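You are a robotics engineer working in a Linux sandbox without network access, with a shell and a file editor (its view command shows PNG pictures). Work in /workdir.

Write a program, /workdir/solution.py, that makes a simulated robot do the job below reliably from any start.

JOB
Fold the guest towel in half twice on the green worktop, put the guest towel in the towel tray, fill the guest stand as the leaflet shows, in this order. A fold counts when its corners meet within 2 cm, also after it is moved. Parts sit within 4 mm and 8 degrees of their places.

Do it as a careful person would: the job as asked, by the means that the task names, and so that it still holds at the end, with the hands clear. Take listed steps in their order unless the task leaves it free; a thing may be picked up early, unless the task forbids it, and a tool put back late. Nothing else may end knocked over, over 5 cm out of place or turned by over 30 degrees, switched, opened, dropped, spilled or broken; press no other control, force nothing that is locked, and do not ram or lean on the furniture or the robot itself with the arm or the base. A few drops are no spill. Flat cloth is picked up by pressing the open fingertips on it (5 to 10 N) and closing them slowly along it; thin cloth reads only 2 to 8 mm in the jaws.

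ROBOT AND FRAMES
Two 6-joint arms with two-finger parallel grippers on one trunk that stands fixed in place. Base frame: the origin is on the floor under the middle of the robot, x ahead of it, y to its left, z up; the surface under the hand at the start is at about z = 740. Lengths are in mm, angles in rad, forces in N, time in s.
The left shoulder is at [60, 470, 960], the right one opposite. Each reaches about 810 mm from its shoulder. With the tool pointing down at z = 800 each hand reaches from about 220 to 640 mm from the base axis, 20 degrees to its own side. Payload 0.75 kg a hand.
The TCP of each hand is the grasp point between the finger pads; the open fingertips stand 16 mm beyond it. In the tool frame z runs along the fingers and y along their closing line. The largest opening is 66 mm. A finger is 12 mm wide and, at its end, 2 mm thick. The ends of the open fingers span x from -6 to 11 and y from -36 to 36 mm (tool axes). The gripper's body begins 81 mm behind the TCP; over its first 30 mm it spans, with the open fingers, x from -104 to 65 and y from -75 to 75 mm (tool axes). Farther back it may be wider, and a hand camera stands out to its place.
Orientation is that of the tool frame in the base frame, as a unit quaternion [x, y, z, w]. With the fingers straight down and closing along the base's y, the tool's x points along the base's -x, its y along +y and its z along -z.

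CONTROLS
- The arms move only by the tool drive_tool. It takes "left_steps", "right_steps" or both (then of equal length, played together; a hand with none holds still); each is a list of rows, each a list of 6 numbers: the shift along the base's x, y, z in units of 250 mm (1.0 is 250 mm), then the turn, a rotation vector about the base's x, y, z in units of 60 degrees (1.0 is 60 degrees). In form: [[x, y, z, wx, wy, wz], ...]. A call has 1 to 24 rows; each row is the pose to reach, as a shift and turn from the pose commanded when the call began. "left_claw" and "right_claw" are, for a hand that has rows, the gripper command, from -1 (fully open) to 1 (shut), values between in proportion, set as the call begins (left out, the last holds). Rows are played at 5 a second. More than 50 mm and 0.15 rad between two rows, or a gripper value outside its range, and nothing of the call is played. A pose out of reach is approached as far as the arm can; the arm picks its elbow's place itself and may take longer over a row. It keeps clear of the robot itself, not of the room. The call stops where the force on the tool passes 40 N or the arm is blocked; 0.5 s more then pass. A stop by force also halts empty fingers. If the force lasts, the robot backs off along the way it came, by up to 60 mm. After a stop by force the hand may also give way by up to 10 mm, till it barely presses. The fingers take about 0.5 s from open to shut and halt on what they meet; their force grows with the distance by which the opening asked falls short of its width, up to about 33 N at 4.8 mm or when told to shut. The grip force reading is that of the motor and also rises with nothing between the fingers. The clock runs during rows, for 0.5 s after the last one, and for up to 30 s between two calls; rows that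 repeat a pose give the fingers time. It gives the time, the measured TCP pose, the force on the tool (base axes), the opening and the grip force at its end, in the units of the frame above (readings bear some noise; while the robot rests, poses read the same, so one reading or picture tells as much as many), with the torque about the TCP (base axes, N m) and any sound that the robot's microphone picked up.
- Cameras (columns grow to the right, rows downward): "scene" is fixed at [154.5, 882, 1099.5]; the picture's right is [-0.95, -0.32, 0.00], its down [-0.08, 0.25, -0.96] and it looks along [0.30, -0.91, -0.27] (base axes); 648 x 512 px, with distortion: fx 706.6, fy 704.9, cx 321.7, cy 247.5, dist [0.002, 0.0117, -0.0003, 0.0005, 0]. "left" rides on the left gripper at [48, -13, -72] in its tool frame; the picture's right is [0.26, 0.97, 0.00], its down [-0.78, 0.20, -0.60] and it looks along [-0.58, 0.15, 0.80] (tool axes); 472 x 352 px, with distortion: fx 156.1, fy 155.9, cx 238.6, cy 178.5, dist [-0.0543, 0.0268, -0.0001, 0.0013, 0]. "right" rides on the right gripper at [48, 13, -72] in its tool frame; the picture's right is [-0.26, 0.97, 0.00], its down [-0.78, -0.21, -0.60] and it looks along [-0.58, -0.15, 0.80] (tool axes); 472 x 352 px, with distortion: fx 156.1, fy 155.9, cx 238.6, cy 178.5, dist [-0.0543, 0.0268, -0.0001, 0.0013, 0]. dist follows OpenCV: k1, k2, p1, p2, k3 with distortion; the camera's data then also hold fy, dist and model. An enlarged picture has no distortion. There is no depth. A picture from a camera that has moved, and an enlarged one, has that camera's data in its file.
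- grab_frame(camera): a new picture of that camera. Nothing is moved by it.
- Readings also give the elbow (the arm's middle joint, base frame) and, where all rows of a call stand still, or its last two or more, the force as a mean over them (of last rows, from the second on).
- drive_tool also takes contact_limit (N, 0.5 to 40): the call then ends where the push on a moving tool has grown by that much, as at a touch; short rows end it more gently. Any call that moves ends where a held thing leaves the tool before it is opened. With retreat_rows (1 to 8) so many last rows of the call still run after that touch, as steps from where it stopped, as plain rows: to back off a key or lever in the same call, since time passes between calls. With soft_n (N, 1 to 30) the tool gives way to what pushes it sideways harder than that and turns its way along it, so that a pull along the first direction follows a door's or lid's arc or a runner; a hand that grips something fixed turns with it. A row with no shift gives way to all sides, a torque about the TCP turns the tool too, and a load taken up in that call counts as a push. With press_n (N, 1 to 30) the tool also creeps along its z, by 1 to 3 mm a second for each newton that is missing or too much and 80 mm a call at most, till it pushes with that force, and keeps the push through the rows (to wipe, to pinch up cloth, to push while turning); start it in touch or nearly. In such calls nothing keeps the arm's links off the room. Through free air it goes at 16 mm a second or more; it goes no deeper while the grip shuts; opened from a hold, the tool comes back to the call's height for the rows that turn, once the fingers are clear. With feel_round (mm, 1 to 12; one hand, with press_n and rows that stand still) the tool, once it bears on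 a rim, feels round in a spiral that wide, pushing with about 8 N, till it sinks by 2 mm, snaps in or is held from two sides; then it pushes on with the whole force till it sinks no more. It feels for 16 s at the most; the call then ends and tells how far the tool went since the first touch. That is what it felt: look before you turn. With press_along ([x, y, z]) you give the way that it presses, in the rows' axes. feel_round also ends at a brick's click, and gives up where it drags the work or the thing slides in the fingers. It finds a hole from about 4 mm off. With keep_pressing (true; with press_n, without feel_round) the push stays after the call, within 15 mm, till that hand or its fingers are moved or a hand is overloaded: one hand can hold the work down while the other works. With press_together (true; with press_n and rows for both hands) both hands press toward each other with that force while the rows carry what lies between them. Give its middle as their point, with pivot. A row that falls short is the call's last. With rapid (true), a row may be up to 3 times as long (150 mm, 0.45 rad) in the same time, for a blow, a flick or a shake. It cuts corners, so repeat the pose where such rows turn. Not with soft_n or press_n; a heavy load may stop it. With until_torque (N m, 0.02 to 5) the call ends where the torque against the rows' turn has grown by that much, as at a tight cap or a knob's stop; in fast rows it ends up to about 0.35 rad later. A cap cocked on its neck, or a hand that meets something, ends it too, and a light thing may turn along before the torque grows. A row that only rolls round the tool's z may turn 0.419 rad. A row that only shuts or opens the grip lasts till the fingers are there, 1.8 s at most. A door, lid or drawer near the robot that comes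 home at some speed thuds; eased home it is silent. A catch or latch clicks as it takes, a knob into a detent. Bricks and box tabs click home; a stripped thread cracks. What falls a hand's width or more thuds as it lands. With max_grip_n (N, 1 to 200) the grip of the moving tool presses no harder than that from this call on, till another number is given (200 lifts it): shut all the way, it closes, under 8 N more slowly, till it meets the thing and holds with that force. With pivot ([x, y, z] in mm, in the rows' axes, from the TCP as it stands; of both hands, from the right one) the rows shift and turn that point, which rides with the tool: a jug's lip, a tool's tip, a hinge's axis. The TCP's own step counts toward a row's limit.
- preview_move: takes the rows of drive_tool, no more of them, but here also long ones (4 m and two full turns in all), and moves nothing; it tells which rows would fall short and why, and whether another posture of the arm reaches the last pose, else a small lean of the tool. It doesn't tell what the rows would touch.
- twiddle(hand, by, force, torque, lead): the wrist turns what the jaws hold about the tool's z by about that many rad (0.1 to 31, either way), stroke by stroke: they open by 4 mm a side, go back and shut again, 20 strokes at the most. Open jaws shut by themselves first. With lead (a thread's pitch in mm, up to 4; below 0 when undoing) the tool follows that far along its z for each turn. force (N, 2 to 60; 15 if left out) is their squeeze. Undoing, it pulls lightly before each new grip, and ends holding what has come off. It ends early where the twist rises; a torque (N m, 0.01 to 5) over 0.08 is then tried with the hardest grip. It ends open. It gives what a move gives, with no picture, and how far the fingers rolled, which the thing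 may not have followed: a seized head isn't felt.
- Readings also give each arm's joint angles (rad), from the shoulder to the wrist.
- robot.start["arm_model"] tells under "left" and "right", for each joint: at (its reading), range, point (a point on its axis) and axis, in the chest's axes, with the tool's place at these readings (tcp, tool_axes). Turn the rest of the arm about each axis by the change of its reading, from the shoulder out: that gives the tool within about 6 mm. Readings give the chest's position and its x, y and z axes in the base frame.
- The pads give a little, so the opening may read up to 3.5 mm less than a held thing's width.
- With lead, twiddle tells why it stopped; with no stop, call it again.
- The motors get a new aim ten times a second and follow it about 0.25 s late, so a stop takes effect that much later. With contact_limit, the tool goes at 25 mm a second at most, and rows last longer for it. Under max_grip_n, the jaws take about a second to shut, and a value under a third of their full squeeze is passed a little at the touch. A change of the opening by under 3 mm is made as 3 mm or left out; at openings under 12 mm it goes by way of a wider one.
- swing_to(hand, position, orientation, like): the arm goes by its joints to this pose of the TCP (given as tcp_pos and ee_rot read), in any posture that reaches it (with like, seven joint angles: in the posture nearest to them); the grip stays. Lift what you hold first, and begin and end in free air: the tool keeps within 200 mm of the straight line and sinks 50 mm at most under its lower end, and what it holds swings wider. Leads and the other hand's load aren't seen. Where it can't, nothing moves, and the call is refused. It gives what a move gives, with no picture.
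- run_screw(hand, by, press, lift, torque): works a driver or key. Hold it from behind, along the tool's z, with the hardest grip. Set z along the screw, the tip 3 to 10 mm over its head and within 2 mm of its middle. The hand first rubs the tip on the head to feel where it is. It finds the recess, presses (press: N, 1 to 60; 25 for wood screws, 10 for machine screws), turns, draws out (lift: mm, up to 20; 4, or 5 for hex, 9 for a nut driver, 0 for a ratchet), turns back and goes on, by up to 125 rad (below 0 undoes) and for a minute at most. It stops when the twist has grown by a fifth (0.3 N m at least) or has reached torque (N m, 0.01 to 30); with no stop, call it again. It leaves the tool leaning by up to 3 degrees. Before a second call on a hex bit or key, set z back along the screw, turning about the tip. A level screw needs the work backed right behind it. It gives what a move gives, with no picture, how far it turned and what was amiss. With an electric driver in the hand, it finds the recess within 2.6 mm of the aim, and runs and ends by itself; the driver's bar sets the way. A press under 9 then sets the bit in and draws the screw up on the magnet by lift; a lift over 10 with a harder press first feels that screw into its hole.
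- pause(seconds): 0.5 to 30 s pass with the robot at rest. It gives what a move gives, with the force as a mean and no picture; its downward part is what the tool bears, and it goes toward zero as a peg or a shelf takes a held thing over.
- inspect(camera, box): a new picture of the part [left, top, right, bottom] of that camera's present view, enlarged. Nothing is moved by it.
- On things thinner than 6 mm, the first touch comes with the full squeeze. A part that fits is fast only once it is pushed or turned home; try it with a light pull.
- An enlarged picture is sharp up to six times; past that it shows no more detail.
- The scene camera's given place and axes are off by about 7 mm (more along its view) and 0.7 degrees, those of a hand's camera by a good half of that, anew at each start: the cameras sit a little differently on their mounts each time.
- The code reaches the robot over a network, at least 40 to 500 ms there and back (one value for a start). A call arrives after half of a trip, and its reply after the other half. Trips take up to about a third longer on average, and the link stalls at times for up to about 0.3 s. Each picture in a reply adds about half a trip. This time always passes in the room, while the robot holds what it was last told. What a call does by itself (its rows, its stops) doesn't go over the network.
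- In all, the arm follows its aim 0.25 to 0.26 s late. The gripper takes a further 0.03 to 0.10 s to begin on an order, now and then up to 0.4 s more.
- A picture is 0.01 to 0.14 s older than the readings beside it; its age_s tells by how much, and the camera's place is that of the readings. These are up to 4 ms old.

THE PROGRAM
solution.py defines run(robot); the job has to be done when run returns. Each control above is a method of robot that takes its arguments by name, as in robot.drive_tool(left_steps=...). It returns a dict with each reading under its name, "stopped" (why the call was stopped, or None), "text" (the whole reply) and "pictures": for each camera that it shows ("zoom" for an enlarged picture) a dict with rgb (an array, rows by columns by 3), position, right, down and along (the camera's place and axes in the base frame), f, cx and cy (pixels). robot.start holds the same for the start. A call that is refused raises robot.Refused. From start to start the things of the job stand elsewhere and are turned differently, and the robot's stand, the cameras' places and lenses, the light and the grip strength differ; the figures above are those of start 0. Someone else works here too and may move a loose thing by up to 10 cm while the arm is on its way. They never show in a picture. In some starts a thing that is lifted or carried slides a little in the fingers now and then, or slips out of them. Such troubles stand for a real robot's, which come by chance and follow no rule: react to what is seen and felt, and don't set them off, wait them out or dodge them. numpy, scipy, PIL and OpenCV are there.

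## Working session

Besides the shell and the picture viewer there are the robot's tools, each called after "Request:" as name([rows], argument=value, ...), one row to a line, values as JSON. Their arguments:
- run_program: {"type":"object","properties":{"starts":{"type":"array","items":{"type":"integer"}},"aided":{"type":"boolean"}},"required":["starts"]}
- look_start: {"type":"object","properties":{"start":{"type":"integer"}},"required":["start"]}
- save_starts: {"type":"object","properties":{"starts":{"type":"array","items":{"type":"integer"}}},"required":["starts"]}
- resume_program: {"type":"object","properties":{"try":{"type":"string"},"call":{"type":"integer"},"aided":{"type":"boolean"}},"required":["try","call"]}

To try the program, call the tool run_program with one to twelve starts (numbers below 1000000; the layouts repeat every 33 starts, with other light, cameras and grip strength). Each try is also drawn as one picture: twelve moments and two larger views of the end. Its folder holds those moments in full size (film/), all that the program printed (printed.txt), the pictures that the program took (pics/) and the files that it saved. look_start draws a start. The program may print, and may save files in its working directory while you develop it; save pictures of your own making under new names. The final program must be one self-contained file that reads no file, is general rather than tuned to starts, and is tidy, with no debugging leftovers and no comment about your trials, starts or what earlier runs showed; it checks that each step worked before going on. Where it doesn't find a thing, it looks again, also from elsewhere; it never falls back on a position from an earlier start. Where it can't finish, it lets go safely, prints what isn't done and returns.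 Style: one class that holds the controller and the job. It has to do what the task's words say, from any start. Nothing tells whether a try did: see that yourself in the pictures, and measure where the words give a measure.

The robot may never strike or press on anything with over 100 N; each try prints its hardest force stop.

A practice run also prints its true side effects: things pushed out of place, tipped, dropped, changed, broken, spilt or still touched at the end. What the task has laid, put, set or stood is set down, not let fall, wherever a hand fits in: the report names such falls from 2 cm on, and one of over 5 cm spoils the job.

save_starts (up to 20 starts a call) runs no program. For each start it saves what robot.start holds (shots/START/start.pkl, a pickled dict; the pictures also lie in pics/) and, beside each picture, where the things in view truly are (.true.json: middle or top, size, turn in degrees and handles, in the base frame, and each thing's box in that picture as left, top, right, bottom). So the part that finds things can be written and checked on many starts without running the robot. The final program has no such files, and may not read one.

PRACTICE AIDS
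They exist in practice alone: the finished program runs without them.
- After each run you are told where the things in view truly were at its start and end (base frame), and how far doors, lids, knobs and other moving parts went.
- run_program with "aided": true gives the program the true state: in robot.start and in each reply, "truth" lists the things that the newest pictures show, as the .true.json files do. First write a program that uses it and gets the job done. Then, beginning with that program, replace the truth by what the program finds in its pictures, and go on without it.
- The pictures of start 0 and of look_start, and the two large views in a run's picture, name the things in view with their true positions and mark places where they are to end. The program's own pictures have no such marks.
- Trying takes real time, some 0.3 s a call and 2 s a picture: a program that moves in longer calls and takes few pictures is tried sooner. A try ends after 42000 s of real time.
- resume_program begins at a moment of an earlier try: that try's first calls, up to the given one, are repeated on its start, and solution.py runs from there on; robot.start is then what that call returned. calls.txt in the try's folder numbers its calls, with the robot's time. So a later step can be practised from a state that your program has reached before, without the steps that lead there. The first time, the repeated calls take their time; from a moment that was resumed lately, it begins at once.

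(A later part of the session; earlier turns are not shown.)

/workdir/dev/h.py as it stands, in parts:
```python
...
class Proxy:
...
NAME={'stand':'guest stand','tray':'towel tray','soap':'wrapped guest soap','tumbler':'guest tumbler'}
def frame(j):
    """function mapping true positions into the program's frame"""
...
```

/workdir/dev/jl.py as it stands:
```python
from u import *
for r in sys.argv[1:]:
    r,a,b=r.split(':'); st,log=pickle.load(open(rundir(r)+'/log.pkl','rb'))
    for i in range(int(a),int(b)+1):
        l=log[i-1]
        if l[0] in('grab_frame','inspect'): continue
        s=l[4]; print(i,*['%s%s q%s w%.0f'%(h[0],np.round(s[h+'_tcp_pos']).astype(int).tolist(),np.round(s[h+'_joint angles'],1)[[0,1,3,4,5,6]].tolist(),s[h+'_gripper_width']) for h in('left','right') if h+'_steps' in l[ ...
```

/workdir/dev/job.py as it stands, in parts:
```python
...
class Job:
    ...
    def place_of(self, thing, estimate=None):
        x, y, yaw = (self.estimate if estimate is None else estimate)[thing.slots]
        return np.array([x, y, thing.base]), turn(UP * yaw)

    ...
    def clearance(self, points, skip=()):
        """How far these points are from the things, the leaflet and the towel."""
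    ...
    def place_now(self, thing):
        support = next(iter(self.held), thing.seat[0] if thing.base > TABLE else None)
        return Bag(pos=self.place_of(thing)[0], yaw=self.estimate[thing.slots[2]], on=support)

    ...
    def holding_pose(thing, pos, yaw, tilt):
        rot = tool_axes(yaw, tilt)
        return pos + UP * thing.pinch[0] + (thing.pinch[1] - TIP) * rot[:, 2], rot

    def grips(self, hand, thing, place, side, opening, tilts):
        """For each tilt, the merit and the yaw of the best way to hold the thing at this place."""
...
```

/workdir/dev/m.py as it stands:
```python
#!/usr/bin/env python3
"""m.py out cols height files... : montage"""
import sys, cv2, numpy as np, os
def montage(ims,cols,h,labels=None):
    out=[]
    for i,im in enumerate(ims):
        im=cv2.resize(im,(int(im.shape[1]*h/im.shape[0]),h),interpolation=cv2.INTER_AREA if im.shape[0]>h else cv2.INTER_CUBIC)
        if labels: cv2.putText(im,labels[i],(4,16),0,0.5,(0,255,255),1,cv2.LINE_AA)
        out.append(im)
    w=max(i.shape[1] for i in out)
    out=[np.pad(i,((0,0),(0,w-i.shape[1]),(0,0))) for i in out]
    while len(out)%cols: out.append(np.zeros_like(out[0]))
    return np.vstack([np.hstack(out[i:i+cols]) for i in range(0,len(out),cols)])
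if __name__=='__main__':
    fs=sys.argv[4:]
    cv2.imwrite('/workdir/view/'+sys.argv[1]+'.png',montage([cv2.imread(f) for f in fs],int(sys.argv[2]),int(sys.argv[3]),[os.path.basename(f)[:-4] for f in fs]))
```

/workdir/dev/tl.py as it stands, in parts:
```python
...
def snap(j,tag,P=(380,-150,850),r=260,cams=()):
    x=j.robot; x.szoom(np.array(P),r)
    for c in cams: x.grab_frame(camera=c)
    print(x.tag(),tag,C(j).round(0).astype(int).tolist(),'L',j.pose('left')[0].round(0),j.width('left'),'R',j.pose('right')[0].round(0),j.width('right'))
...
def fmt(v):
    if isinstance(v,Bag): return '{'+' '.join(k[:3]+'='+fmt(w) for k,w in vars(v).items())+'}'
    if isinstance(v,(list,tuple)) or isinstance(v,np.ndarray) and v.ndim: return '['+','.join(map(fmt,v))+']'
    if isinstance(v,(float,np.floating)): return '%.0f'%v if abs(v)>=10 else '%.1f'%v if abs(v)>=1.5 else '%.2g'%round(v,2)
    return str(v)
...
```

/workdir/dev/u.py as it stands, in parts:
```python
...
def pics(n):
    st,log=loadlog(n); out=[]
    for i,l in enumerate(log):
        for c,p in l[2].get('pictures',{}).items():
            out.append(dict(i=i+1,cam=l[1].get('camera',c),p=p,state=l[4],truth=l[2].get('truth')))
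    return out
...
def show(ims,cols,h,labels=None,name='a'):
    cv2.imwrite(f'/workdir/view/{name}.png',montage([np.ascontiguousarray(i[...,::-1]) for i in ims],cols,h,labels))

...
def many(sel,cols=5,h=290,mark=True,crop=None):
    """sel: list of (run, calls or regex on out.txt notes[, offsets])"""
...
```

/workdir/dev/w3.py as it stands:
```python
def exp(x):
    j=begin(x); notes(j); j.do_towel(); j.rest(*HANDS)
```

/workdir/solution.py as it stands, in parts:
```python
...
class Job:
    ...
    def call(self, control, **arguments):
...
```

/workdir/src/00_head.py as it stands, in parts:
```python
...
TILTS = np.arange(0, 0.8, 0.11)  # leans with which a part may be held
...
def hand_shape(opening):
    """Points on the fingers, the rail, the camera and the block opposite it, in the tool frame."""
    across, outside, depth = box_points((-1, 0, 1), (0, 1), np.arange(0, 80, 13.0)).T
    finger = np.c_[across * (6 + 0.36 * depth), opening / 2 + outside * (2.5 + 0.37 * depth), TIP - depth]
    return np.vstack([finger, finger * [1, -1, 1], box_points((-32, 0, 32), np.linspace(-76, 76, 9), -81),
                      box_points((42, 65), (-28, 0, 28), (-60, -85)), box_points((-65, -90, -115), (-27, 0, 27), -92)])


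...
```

```bash
cd /workdir/dev; python3 jl.py 52_40:430:440 52_40:565:580 52_40:594:602 52_43:598:604| sed 's/, /,/g' | cut -c1-200; for k in "40 39[6-9]|4[0-2][0-9]" "51 279|2[89][0-9]|3[01][0-9]" "41 299|3[0-3][0-9]"; do set -- $k; grep CYCLE ../runs/052_start$1/out.txt | head -1; grep -E "^($2) " ../runs/052_start$1/out.txt | cut -c1-160; echo; done
```

```text
430 l[291,429,1016] q[0.2,-0.5,2.2,-0.0,1.3,0.2] w66  
431 r[447,-114,909] q[0.7,0.8,0.8,0.2,1.7,-3.1] w66  ['(row 15: joint 6 at its end (1 is at the shoulder); short by 6.0 mm and 0.157 rad)']
432 r[446,-114,909] q[0.7,0.8,0.8,0.2,1.7,-3.1] w66  ['(row 1: joint 6 at its end (1 is at the shoulder); short by 5.0 mm and 0.14 rad)']
433 r[445,-113,909] q[0.7,0.8,0.8,0.2,1.7,-3.1] w66  ['(row 1: joint 6 at its end (1 is at the shoulder); short by 5.0 mm and 0.122 rad)']
434 r[444,-113,909] q[0.7,0.8,0.8,0.2,1.7,-3.1] w66  ['(row 1: joint 6 at its end (1 is at the shoulder); short by 5.0 mm and 0.122 rad)']
435 r[444,-112,909] q[0.7,0.8,0.8,0.2,1.7,-3.1] w66  ['(row 1: joint 6 at its end (1 is at the shoulder); short by 4.0 mm and 0.105 rad)']
436 r[443,-111,909] q[0.7,0.8,0.8,0.2,1.7,-3.1] w66  ['(row 1: joint 6 at its end (1 is at the shoulder); short by 5.0 mm and 0.14 rad)']
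437 r[443,-110,912] q[0.7,0.8,0.8,0.2,1.7,-3.1] w66  ['(row 1: joint 6 at its end (1 is at the shoulder); short by 6.0 mm and 0.122 rad)']
438 r[442,-109,914] q[0.7,0.8,0.7,0.2,1.7,-3.1] w66  ['(row 1: joint 6 at its end (1 is at the shoulder); short by 6.0 mm and 0.122 rad)']
439 r[441,-108,915] q[0.7,0.8,0.7,0.2,1.8,-3.1] w66  ['(row 1: joint 6 at its end (1 is at the shoulder); short by 5.0 mm and 0.122 rad)']
440 r[441,-108,915] q[0.7,0.8,0.7,0.2,1.8,-3.1] w66  ['(row 1: joint 6 at its end (1 is at the shoulder); short by 6.0 mm and 0.14 rad)']
565 r[351,-71,781] q[1.1,0.6,1.7,-0.5,0.7,-3.1] w0  ['(row 1: joint 6 at its end (1 is at the shoulder); short by 10.0 mm and 0.087 rad)']
566 r[352,-73,782] q[1.1,0.6,1.7,-0.6,0.7,-3.1] w0  ['(row 1: joint 6 at its end (1 is at the shoulder); short by 9.0 mm and 0.087 rad)']
567 r[352,-74,782] q[1.1,0.6,1.7,-0.6,0.7,-3.1] w0  ['(row 1: joint 6 at its end (1 is at the shoulder); short by 9.0 mm and 0.122 rad)']
568 r[352,-75,782] q[1.1,0.6,1.7,-0.6,0.7,-3.1] w0  ['(row 1: joint 6 at its end (1 is at the shoulder); short by 6.0 mm and 0.122 rad)']
569 r[351,-75,782] q[1.1,0.6,1.7,-0.6,0.7,-3.1] w0  ['(row 1: joint 6 at its end (1 is at the shoulder); short by 7.0 mm and 0.105 rad)']
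570 r[352,-76,782] q[1.1,0.6,1.7,-0.6,0.7,-3.1] w0  ['(row 1: joint 6 at its end (1 is at the shoulder); short by 7.0 mm and 0.122 rad)']
571 r[352,-77,782] q[1.1,0.6,1.7,-0.6,0.7,-3.1] w0  ['(row 1: joint 6 at its end (1 is at the shoulder); short by 7.0 mm and 0.122 rad)']
572 r[350,-78,782] q[1.1,0.6,1.7,-0.6,0.6,-3.1] w0  ['(row 1: joint 6 at its end (1 is at the shoulder); short by 7.0 mm and 0.122 rad)']
575 r[350,-78,784] q[1.1,0.6,1.7,-0.7,0.6,-3.1] w0  ['(row 1: joint 6 at its end (1 is at the shoulder); short by 7.0 mm and 0.087 rad)']
576 r[350,-78,783] q[1.1,0.6,1.8,-0.7,0.6,-3.1] w0  ['(row 1: joint 6 at its end (1 is at the shoulder); short by 4.0 mm and 0.087 rad)']
577 r[349,-80,782] q[1.1,0.6,1.8,-0.7,0.6,-3.1] w0  ['(row 1: joint 6 at its end (1 is at the shoulder); short by 4.0 mm and 0.087 rad)']
578 r[349,-81,782] q[1.1,0.6,1.8,-0.7,0.6,-3.1] w0  ['(row 1: joint 6 at its end (1 is at the shoulder); short by 6.0 mm and 0.122 rad)']
579 r[349,-81,781] q[1.1,0.6,1.8,-0.7,0.6,-3.1] w0  ['(row 1: joint 6 at its end (1 is at the shoulder); short by 4.0 mm and 0.105 rad)']
580 r[348,-82,780] q[1.1,0.6,1.8,-0.7,0.6,-3.1] w0  ['(row 1: joint 6 at its end (1 is at the shoulder); short by 5.0 mm and 0.105 rad)']
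594 l[292,434,1013] q[0.2,-0.5,2.2,-0.0,1.3,0.2] w66  
595 r[416,-107,896] q[0.8,0.6,1.3,-0.0,1.2,0.7] w66  
596 r[372,-100,864] q[0.9,0.6,1.4,-0.1,1.2,1.8] w66  
598 r[370,-104,797] q[0.9,0.5,1.9,-0.3,0.4,2.0] w60  
599 r[369,-100,793] q[0.9,0.5,1.8,-0.3,0.4,2.0] w60  
600 r[371,-99,777] q[0.9,0.6,1.8,-0.3,0.4,2.1] w60  
601 r[371,-98,765] q[0.9,0.6,1.8,-0.3,0.4,2.1] w61  
602 r[373,-95,763] q[0.9,0.6,1.8,-0.3,0.4,2.1] w50  
598 l[321,318,986] q[0.5,-0.2,2.1,-0.0,1.2,0.3] w66 r[456,-31,886] q[0.8,1.2,0.1,0.2,1.8,-2.5] w66  ['(row 1: joint 2,3 at its end (1 is at the shoulder); short by 18.0 mm and 0.122 rad)']
599 l[319,322,987] q[0.5,-0.2,2.1,-0.0,1.2,0.3] w66 r[456,-31,887] q[0.8,1.2,0.0,0.2,1.9,-2.5] w66  ['(row 1: joint 2,3 at its end (1 is at the shoulder); short by 17.0 mm and 0.122 rad)']
600 l[319,325,988] q[0.5,-0.3,2.1,-0.0,1.2,0.3] w66 r[456,-32,881] q[0.8,1.2,0.1,0.2,1.8,-2.5] w66  ['(row 1: joint 2,3 at its end (1 is at the shoulder); short by 19.0 mm and 0.14 rad)']
601 l[316,329,989] q[0.5,-0.3,2.1,-0.0,1.2,0.3] w66 r[456,-34,884] q[0.8,1.2,0.1,0.2,1.9,-2.5] w66  ['(row 1: joint 2,3 at its end (1 is at the shoulder); short by 18.0 mm and 0.122 rad)']
602 l[315,334,990] q[0.5,-0.3,2.1,-0.0,1.2,0.3] w66 r[456,-34,883] q[0.8,1.2,0.1,0.2,1.9,-2.5] w66  ['(row 1: joint 2,3 at its end (1 is at the shoulder); short by 18.0 mm and 0.122 rad)']
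603 l[314,338,989] q[0.5,-0.3,2.1,-0.0,1.2,0.3] w66 r[456,-35,882] q[0.8,1.2,0.1,0.2,1.9,-2.5] w66  ['(row 1: joint 2,3 at its end (1 is at the shoulder); short by 21.0 mm and 0.122 rad)']
604 l[314,342,990] q[0.5,-0.3,2.1,-0.0,1.2,0.3] w66 r[455,-37,875] q[0.8,1.2,0.1,0.2,1.9,-2.5] w66  ['(row 1: joint 2,3 at its end (1 is at the shoulder); short by 19.0 mm and 0.122 rad)']
CYCLE {} {mid=[500,-92,740] way=0.9 mer=18 roo=36}
396 t612 sheet {mid=[496,-80,740] way=0.84 siz=[196,284] fil=0.92} C[[-74,-128,11],[-82,141,9],[-83,155,3],[-78,-123,3]]
400 t619 hover [[115,144],[-84,158]] C[[-74,-128,11],[-82,141,9],[-83,155,3],[-78,-123,3]]
404 t627 pressed [[0.3,1,-1],[0.9,0.1,-1.2]]
411 t634 pinched  l4.1{} r4.1{1:[5,-1,-6],2:[18,-1,6]}
413 t637 hang 150 C[[-108,36,10],[-70,202,167],[-79,203,152],[-110,38,3]]
418 t641 back [[86,-10],[-109,35]] C[[-108,39,10],[-78,95,84],[-88,101,68],[-110,40,3]]
423 t646 end  C[[-111,38,10],[-95,52,41],[-102,63,26],[-113,42,3]]
429 t654 sheet {mid=[433,-38,740] way=0.67 siz=[203,143] fil=0.96} C[[-109,38,9],[-107,37,16],[-101,57,22],[-112,41,3]]

CYCLE {} {mid=[436,-84,740] way=0.6 mer=-41 roo=-17}
279 t409 sheet {mid=[447,-84,740] way=0.64 siz=[201,302] fil=0.92} C[[-83,-141,3],[-94,139,3],[-96,124,9],[-81,-151,9]]
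283 t417 hover [[97,142],[-95,139]] C[[-83,-141,3],[-94,139,3],[-96,124,9],[-81,-151,9]]
288 t425 pressed [[0.3,-1.1,1.5],[-0.3,0.2,0.3]]
295 t432 pinched  l5.1{} r3.8{1:[13,0,4],2:[14,-3,-1]}
297 t435 hang 130 C[[-94,-12,3],[-88,164,156],[-91,163,161],[-94,-20,9]]
302 t438 back [[80,-74],[-93,-23]] C[[-93,-10,3],[-90,63,74],[-93,60,78],[-95,-18,9]]
307 t443 end  C[[-103,-7,3],[-86,0,34],[-90,-3,37],[-108,-13,10]]
313 t450 sheet {mid=[458,-82,740] way=0.02 siz=[215,140] fil=0.91} C[[-102,-8,3],[-82,-14,23],[-91,-21,16],[-106,-15,9]]

CYCLE {} {mid=[460,-84,740] way=0.6 mer=33 roo=56}
299 t433 dump [[[441,-245],3.4],[[535,133],3.7],[[437,-241],2.8],[[685,-93],3.2],[[296,-2],3.6],[[446,112],6.7]] C[[-88,157,3],[-105,-119,6],[65,-141,9],[66,132
303 t437 hover [[-91,159],[-107,-117]] C[[-88,157,3],[-105,-119,6],[65,-141,9],[66,132,11]]
308 t444 pressed [[-0.4,-1.2,-0.7],[-0.3,-0.7,1.4]]
313 t447 pinched  l4.0{0:[18,-1,9]} r2.9{1:[10,-1,-4]}
316 t454 hang  C[[-175,122,395],[-166,-146,421],[-157,-150,22],[-153,124,31]]
322 t463 back [None,[-109,-111]] C[[-22,126,67],[-29,-145,79],[-106,-113,3],[-82,164,3]]
326 t466 back [None,[-111,-112]] C[[18,128,74],[14,-145,87],[-106,-113,3],[-82,164,3]]
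330 t468 back [None,None] C[[54,127,85],[54,-143,95],[-106,-113,3],[-82,164,3]]
```

```bash
cd /workdir/dev; python3 -c "
from u import *
many([('52_33',[313,240]),('52_38',[165]),('52_40',[157,240]),('52_41',[151,330,530]),('52_51',[499,578]),('52_40',[412,414,421,423,429]),('52_51',[296,298,302,305,313])],5,270)"
```

```text
(no output)
```

View /workdir/view/a.png

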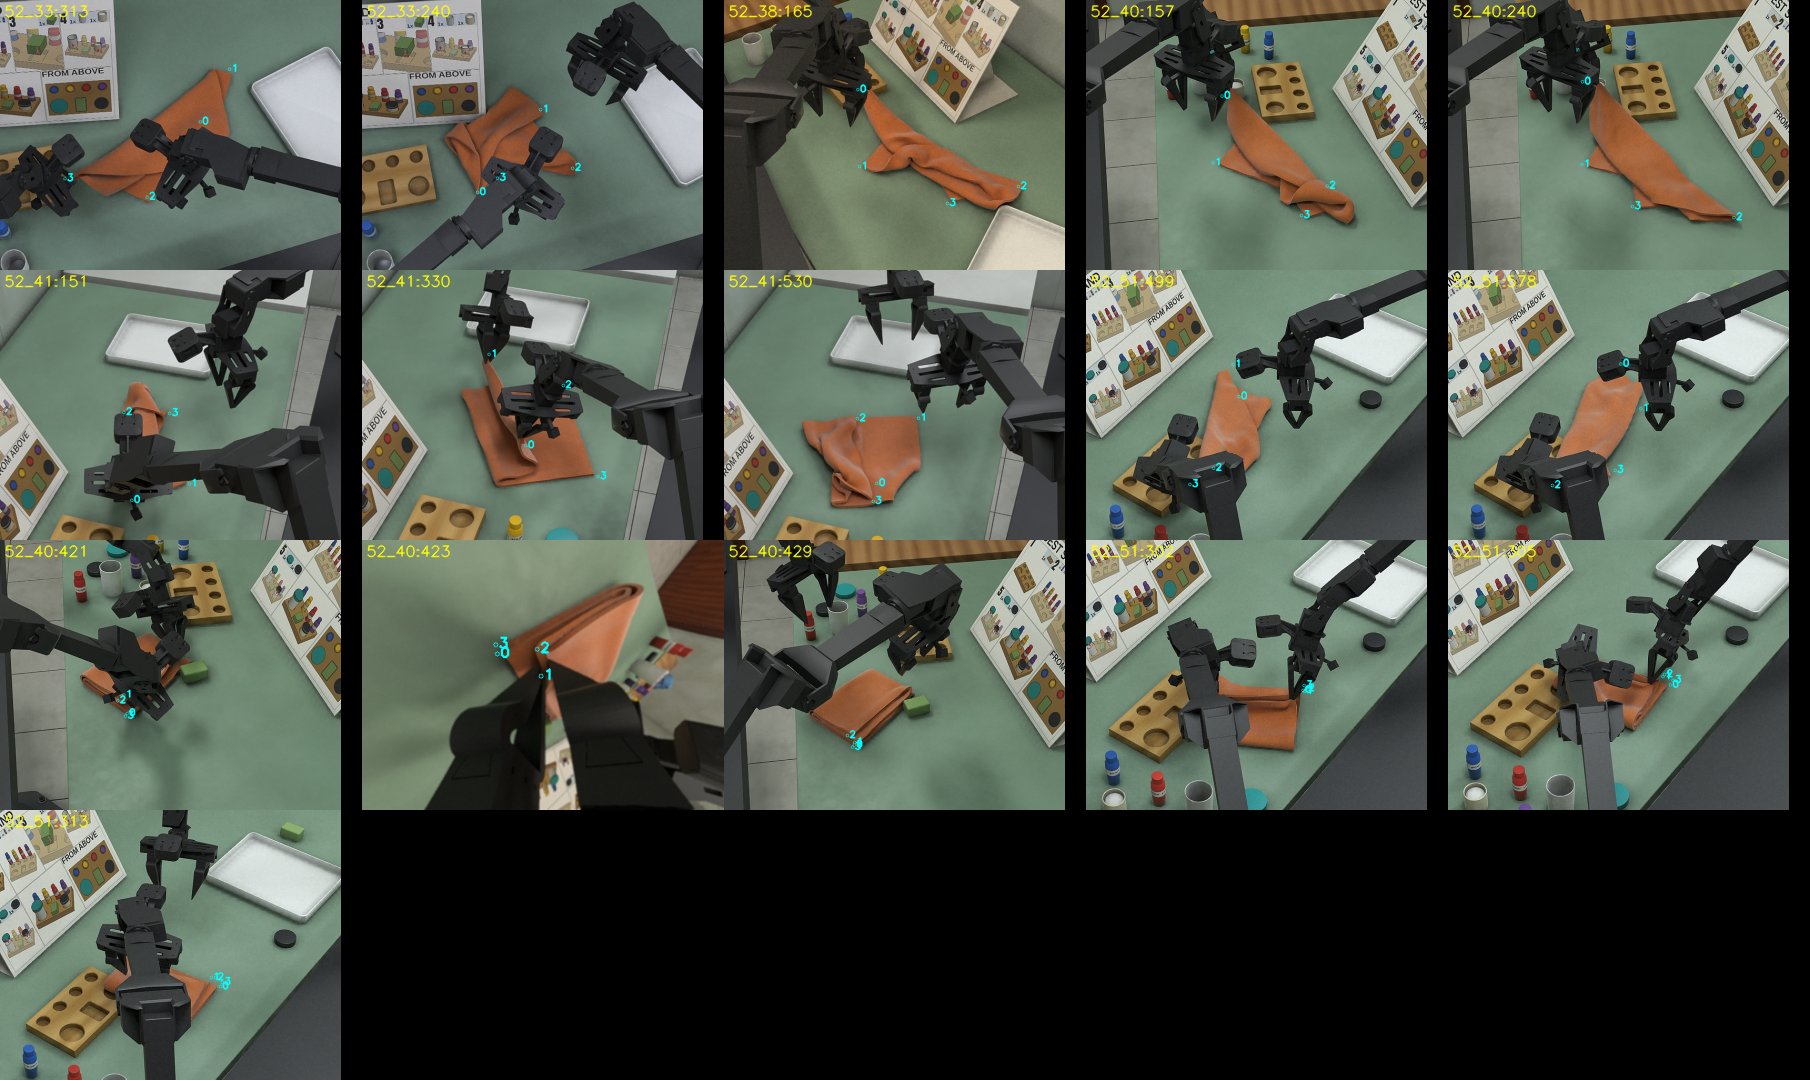

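```bash
cd /workdir/dev; cp ../solution.py sol52.py; (cat ../src37/[0-8]*.py; echo; cat tl.py w3.py) > sol37.py; cat > snap.py <<'E'
"""snap.py sol run call...: the Job's state just after these calls"""
import sys,importlib.util,io,contextlib,pickle,h,os
def take(sol,run,calls):
    sp=importlib.util.spec_from_file_location('sol',sol); S=importlib.util.module_from_spec(sp); sp.loader.exec_module(S)
    x=h.Proxy(None,run,max(calls)+9); call=S.Job.call; todo=sorted(calls)
    def f(j,c,**k):
        while todo and len(x.log)>=todo[0]:
            pickle.dump(({a:b for a,b in vars(j).items() if a!='robot' and not callable(b)},x.truths),open(f'/workdir/dev/snaps/{run}_{todo.pop(0)}.pkl','wb'))
        if not todo: raise h.EndOfLog
        return call(j,c,**k)
    S.Job.call=f
    with contextlib.redirect_stdout(io.StringIO()):
        try: S.exp(x)
        except h.EndOfLog: pass
    assert not todo,todo
def load(Job,x,run,call):
    j=Job(x); d,x.truths=pickle.load(open(f'/workdir/dev/snaps/{run}_{call}.pkl','rb'))
    for key in('arms','things'):
        for n,o in d[key].items():
            for a,b in vars(getattr(j,key)[n]).items(): vars(o).setdefault(a,b)
    vars(j).update(d); x.job=j; x.log=list(x.old[:call]); x.state=j.state
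    if x.truths: j.F=h.frame(j)
    return j
def offline(run,call,sol='/workdir/solution.py'):
    sp=importlib.util.spec_from_file_location('sol',sol); S=importlib.util.module_from_spec(sp); sp.loader.exec_module(S)
    return load(S.Job,h.Proxy(None,run),run,call),S
if __name__=='__main__': take(sys.argv[1],sys.argv[2],list(map(int,sys.argv[3:])))
E
mkdir -p snaps; grep -n -m3 ' pressed ' ../runs/052_start40/out.txt | head -1; python3 jl.py 52_38:585:615 | sed 's/, /,/g'; (python3 snap.py sol37.py 37_2 298; python3 snap.py sol52.py 52_40 125 ) & python3 snap.py sol52.py 52_38 590; wait; ls snaps
```

```text
13:129 t193 pressed [[-0.8,1.2,11]]
585 l[271,216,759] q[0.7,0.4,2.3,0.8,0.4,-1.6] w47  
586 l[440,167,860] q[0.7,0.4,1.7,-0.0,0.7,0.1] w47  
588 l[439,165,825] q[0.7,0.5,1.8,-0.0,0.6,0.1] w47  
590 l[440,165,816] q[0.7,0.5,1.8,-0.0,0.6,0.0] w47  
592 l[440,166,813] q[0.7,0.5,1.8,-0.0,0.5,0.0] w47  
593 l[439,165,812] q[0.7,0.5,1.8,0.0,0.5,0.0] w47  
594 l[440,165,809] q[0.7,0.5,1.8,0.0,0.5,0.0] w47  
595 l[440,165,816] q[0.7,0.5,1.8,-0.0,0.6,0.1] w47  
598 l[438,166,814] q[0.7,0.5,1.8,-0.0,0.5,0.1] w47  
599 l[438,166,814] q[0.7,0.5,1.8,-0.0,0.5,0.1] w47  
600 l[438,166,815] q[0.7,0.5,1.8,-0.0,0.5,0.1] w47  
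601 l[438,165,809] q[0.7,0.5,1.8,-0.0,0.5,0.1] w47  
602 l[438,164,821] q[0.7,0.5,1.8,-0.0,0.6,0.1] w47  
604 l[438,164,820] q[0.7,0.5,1.8,0.0,0.6,0.0] w47  
606 l[439,162,816] q[0.7,0.5,1.8,0.0,0.6,0.0] w47  
607 l[438,163,815] q[0.7,0.5,1.8,-0.0,0.6,0.1] w47  
608 l[437,162,814] q[0.7,0.5,1.8,-0.0,0.6,0.1] w47  
609 l[438,164,814] q[0.7,0.5,1.8,-0.0,0.6,0.1] w47  
610 l[438,162,810] q[0.7,0.5,1.8,-0.0,0.5,0.1] w47  
611 l[438,164,819] q[0.7,0.5,1.8,-0.0,0.6,0.1] w47  
613 l[440,166,819] q[0.7,0.5,1.8,-0.0,0.6,0.0] w47  
615 l[442,164,818] q[0.7,0.5,1.8,0.0,0.6,0.0] w47  
37_2_298.pkl
52_38_590.pkl
52_40_125.pkl
```

```bash
cd /workdir/dev; python3 - <<'E'
import snap,h,numpy as np,cv2
from u import *
j,S=snap.offline('52_40',125); t=j.things['soap']; p=j.place_now(t); print(S.fmt(p),t.moves)
for side in(0,1): print(side,j.grips('right',t,p,side,min(2*t.size[side]+20,66),S.TILTS))
pos,rot=j.holding_pose(t,p.pos,j.grips('right',t,p,0,52,S.TILTS)[1][5],S.TILTS[5]); P=pos+S.hand_shape(52)@rot.T; c=j.clearance(P,['soap']); print(c.min(),P[c.argmin()],j.clearance(P,['soap','towel']).min())
g=np.dstack([j.ground.towel*255,(j.ground.margin>0)*90,j.ground.leaflet]).clip(0,255).astype(np.uint8)[::-1,::-1]
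j,S=snap.offline('52_38',590); print({n:(j.place_of(j.things[n])[0]-j.F(j.robot.truths[h.NAME.get(n,n)]['centre'])).round(1) for n in('stand','cotton pot')},j.held['left'].slip,j.held['left'].debug[1:4])
ims=[g]
for q in pics('52_38'):
    if 586<q['i']<645:
        T={t['name']:t for t in q['truth']}; print(q['i'],np.array(T['pot lid']['centre'])-T.get('cotton pot',{'centre':[444,168,769]})['centre'],T['pot lid'].get('tilt'),T['guest stand']['centre'])
        if q['i'] in(589,596,612,630): ims.append(q['p']['rgb'])
show(ims,3,352)
E
```

```text
{pos=[565,-67,740] yaw=-1.2 on=None} 0
0 (array([  -inf,   -inf,   -inf,   -inf, -24.82, -26.1 , -27.38,   -inf]), array([3.5 , 3.5 , 3.5 , 3.5 , 0.36, 0.36, 0.36, 3.5 ]))
1 (array([-inf, -inf, -inf, -inf, -inf, -inf, -inf, -inf]), array([-1.21, -1.21, -1.21, -1.21, -1.21, -1.21, -1.21, -1.21]))
-4.881051714251726 [561.74 -95.6  765.24] 118.99693818207149
{'stand': array([  0.9,   0.2, -11. ]), 'cotton pot': array([ -1.5,   1. , -21. ])} [-0.29  0.02 -0.33 -0.    0.07] (58, np.float64(0.9354838709677419), np.float64(0.7672704306155754))
587 [-3.  2. 79.] 2 [463.0, 241.0, 751.0]
589 [-5.  1. 43.] 0 [463.0, 241.0, 751.0]
591 [-3.  1. 34.] 0 [463.0, 241.0, 751.0]
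596 [-4. -1. 34.] 1 [463.0, 241.0, 751.0]
597 [-4. -1. 34.] 1 [463.0, 241.0, 751.0]
603 [-4. -2. 39.] 1 [464.0, 241.0, 751.0]
605 [-4. -2. 39.] 1 [464.0, 241.0, 751.0]
612 [-6.  0. 37.] 0 [464.0, 241.0, 751.0]
614 [-3.  2. 38.] 0 [464.0, 241.0, 751.0]
621 [-7.  1. 37.] 1 [464.0, 241.0, 751.0]
624 [-6.  2. 37.] 1 [464.0, 241.0, 751.0]
631 [-4.  0. 37.] 1 [464.0, 241.0, 751.0]
633 [-3. -3. 39.] 2 [464.0, 241.0, 751.0]
638 [-5. -2. 38.] 1 [464.0, 241.0, 751.0]
641 [-2.  2. 37.] 1 [464.0, 241.0, 751.0]
```

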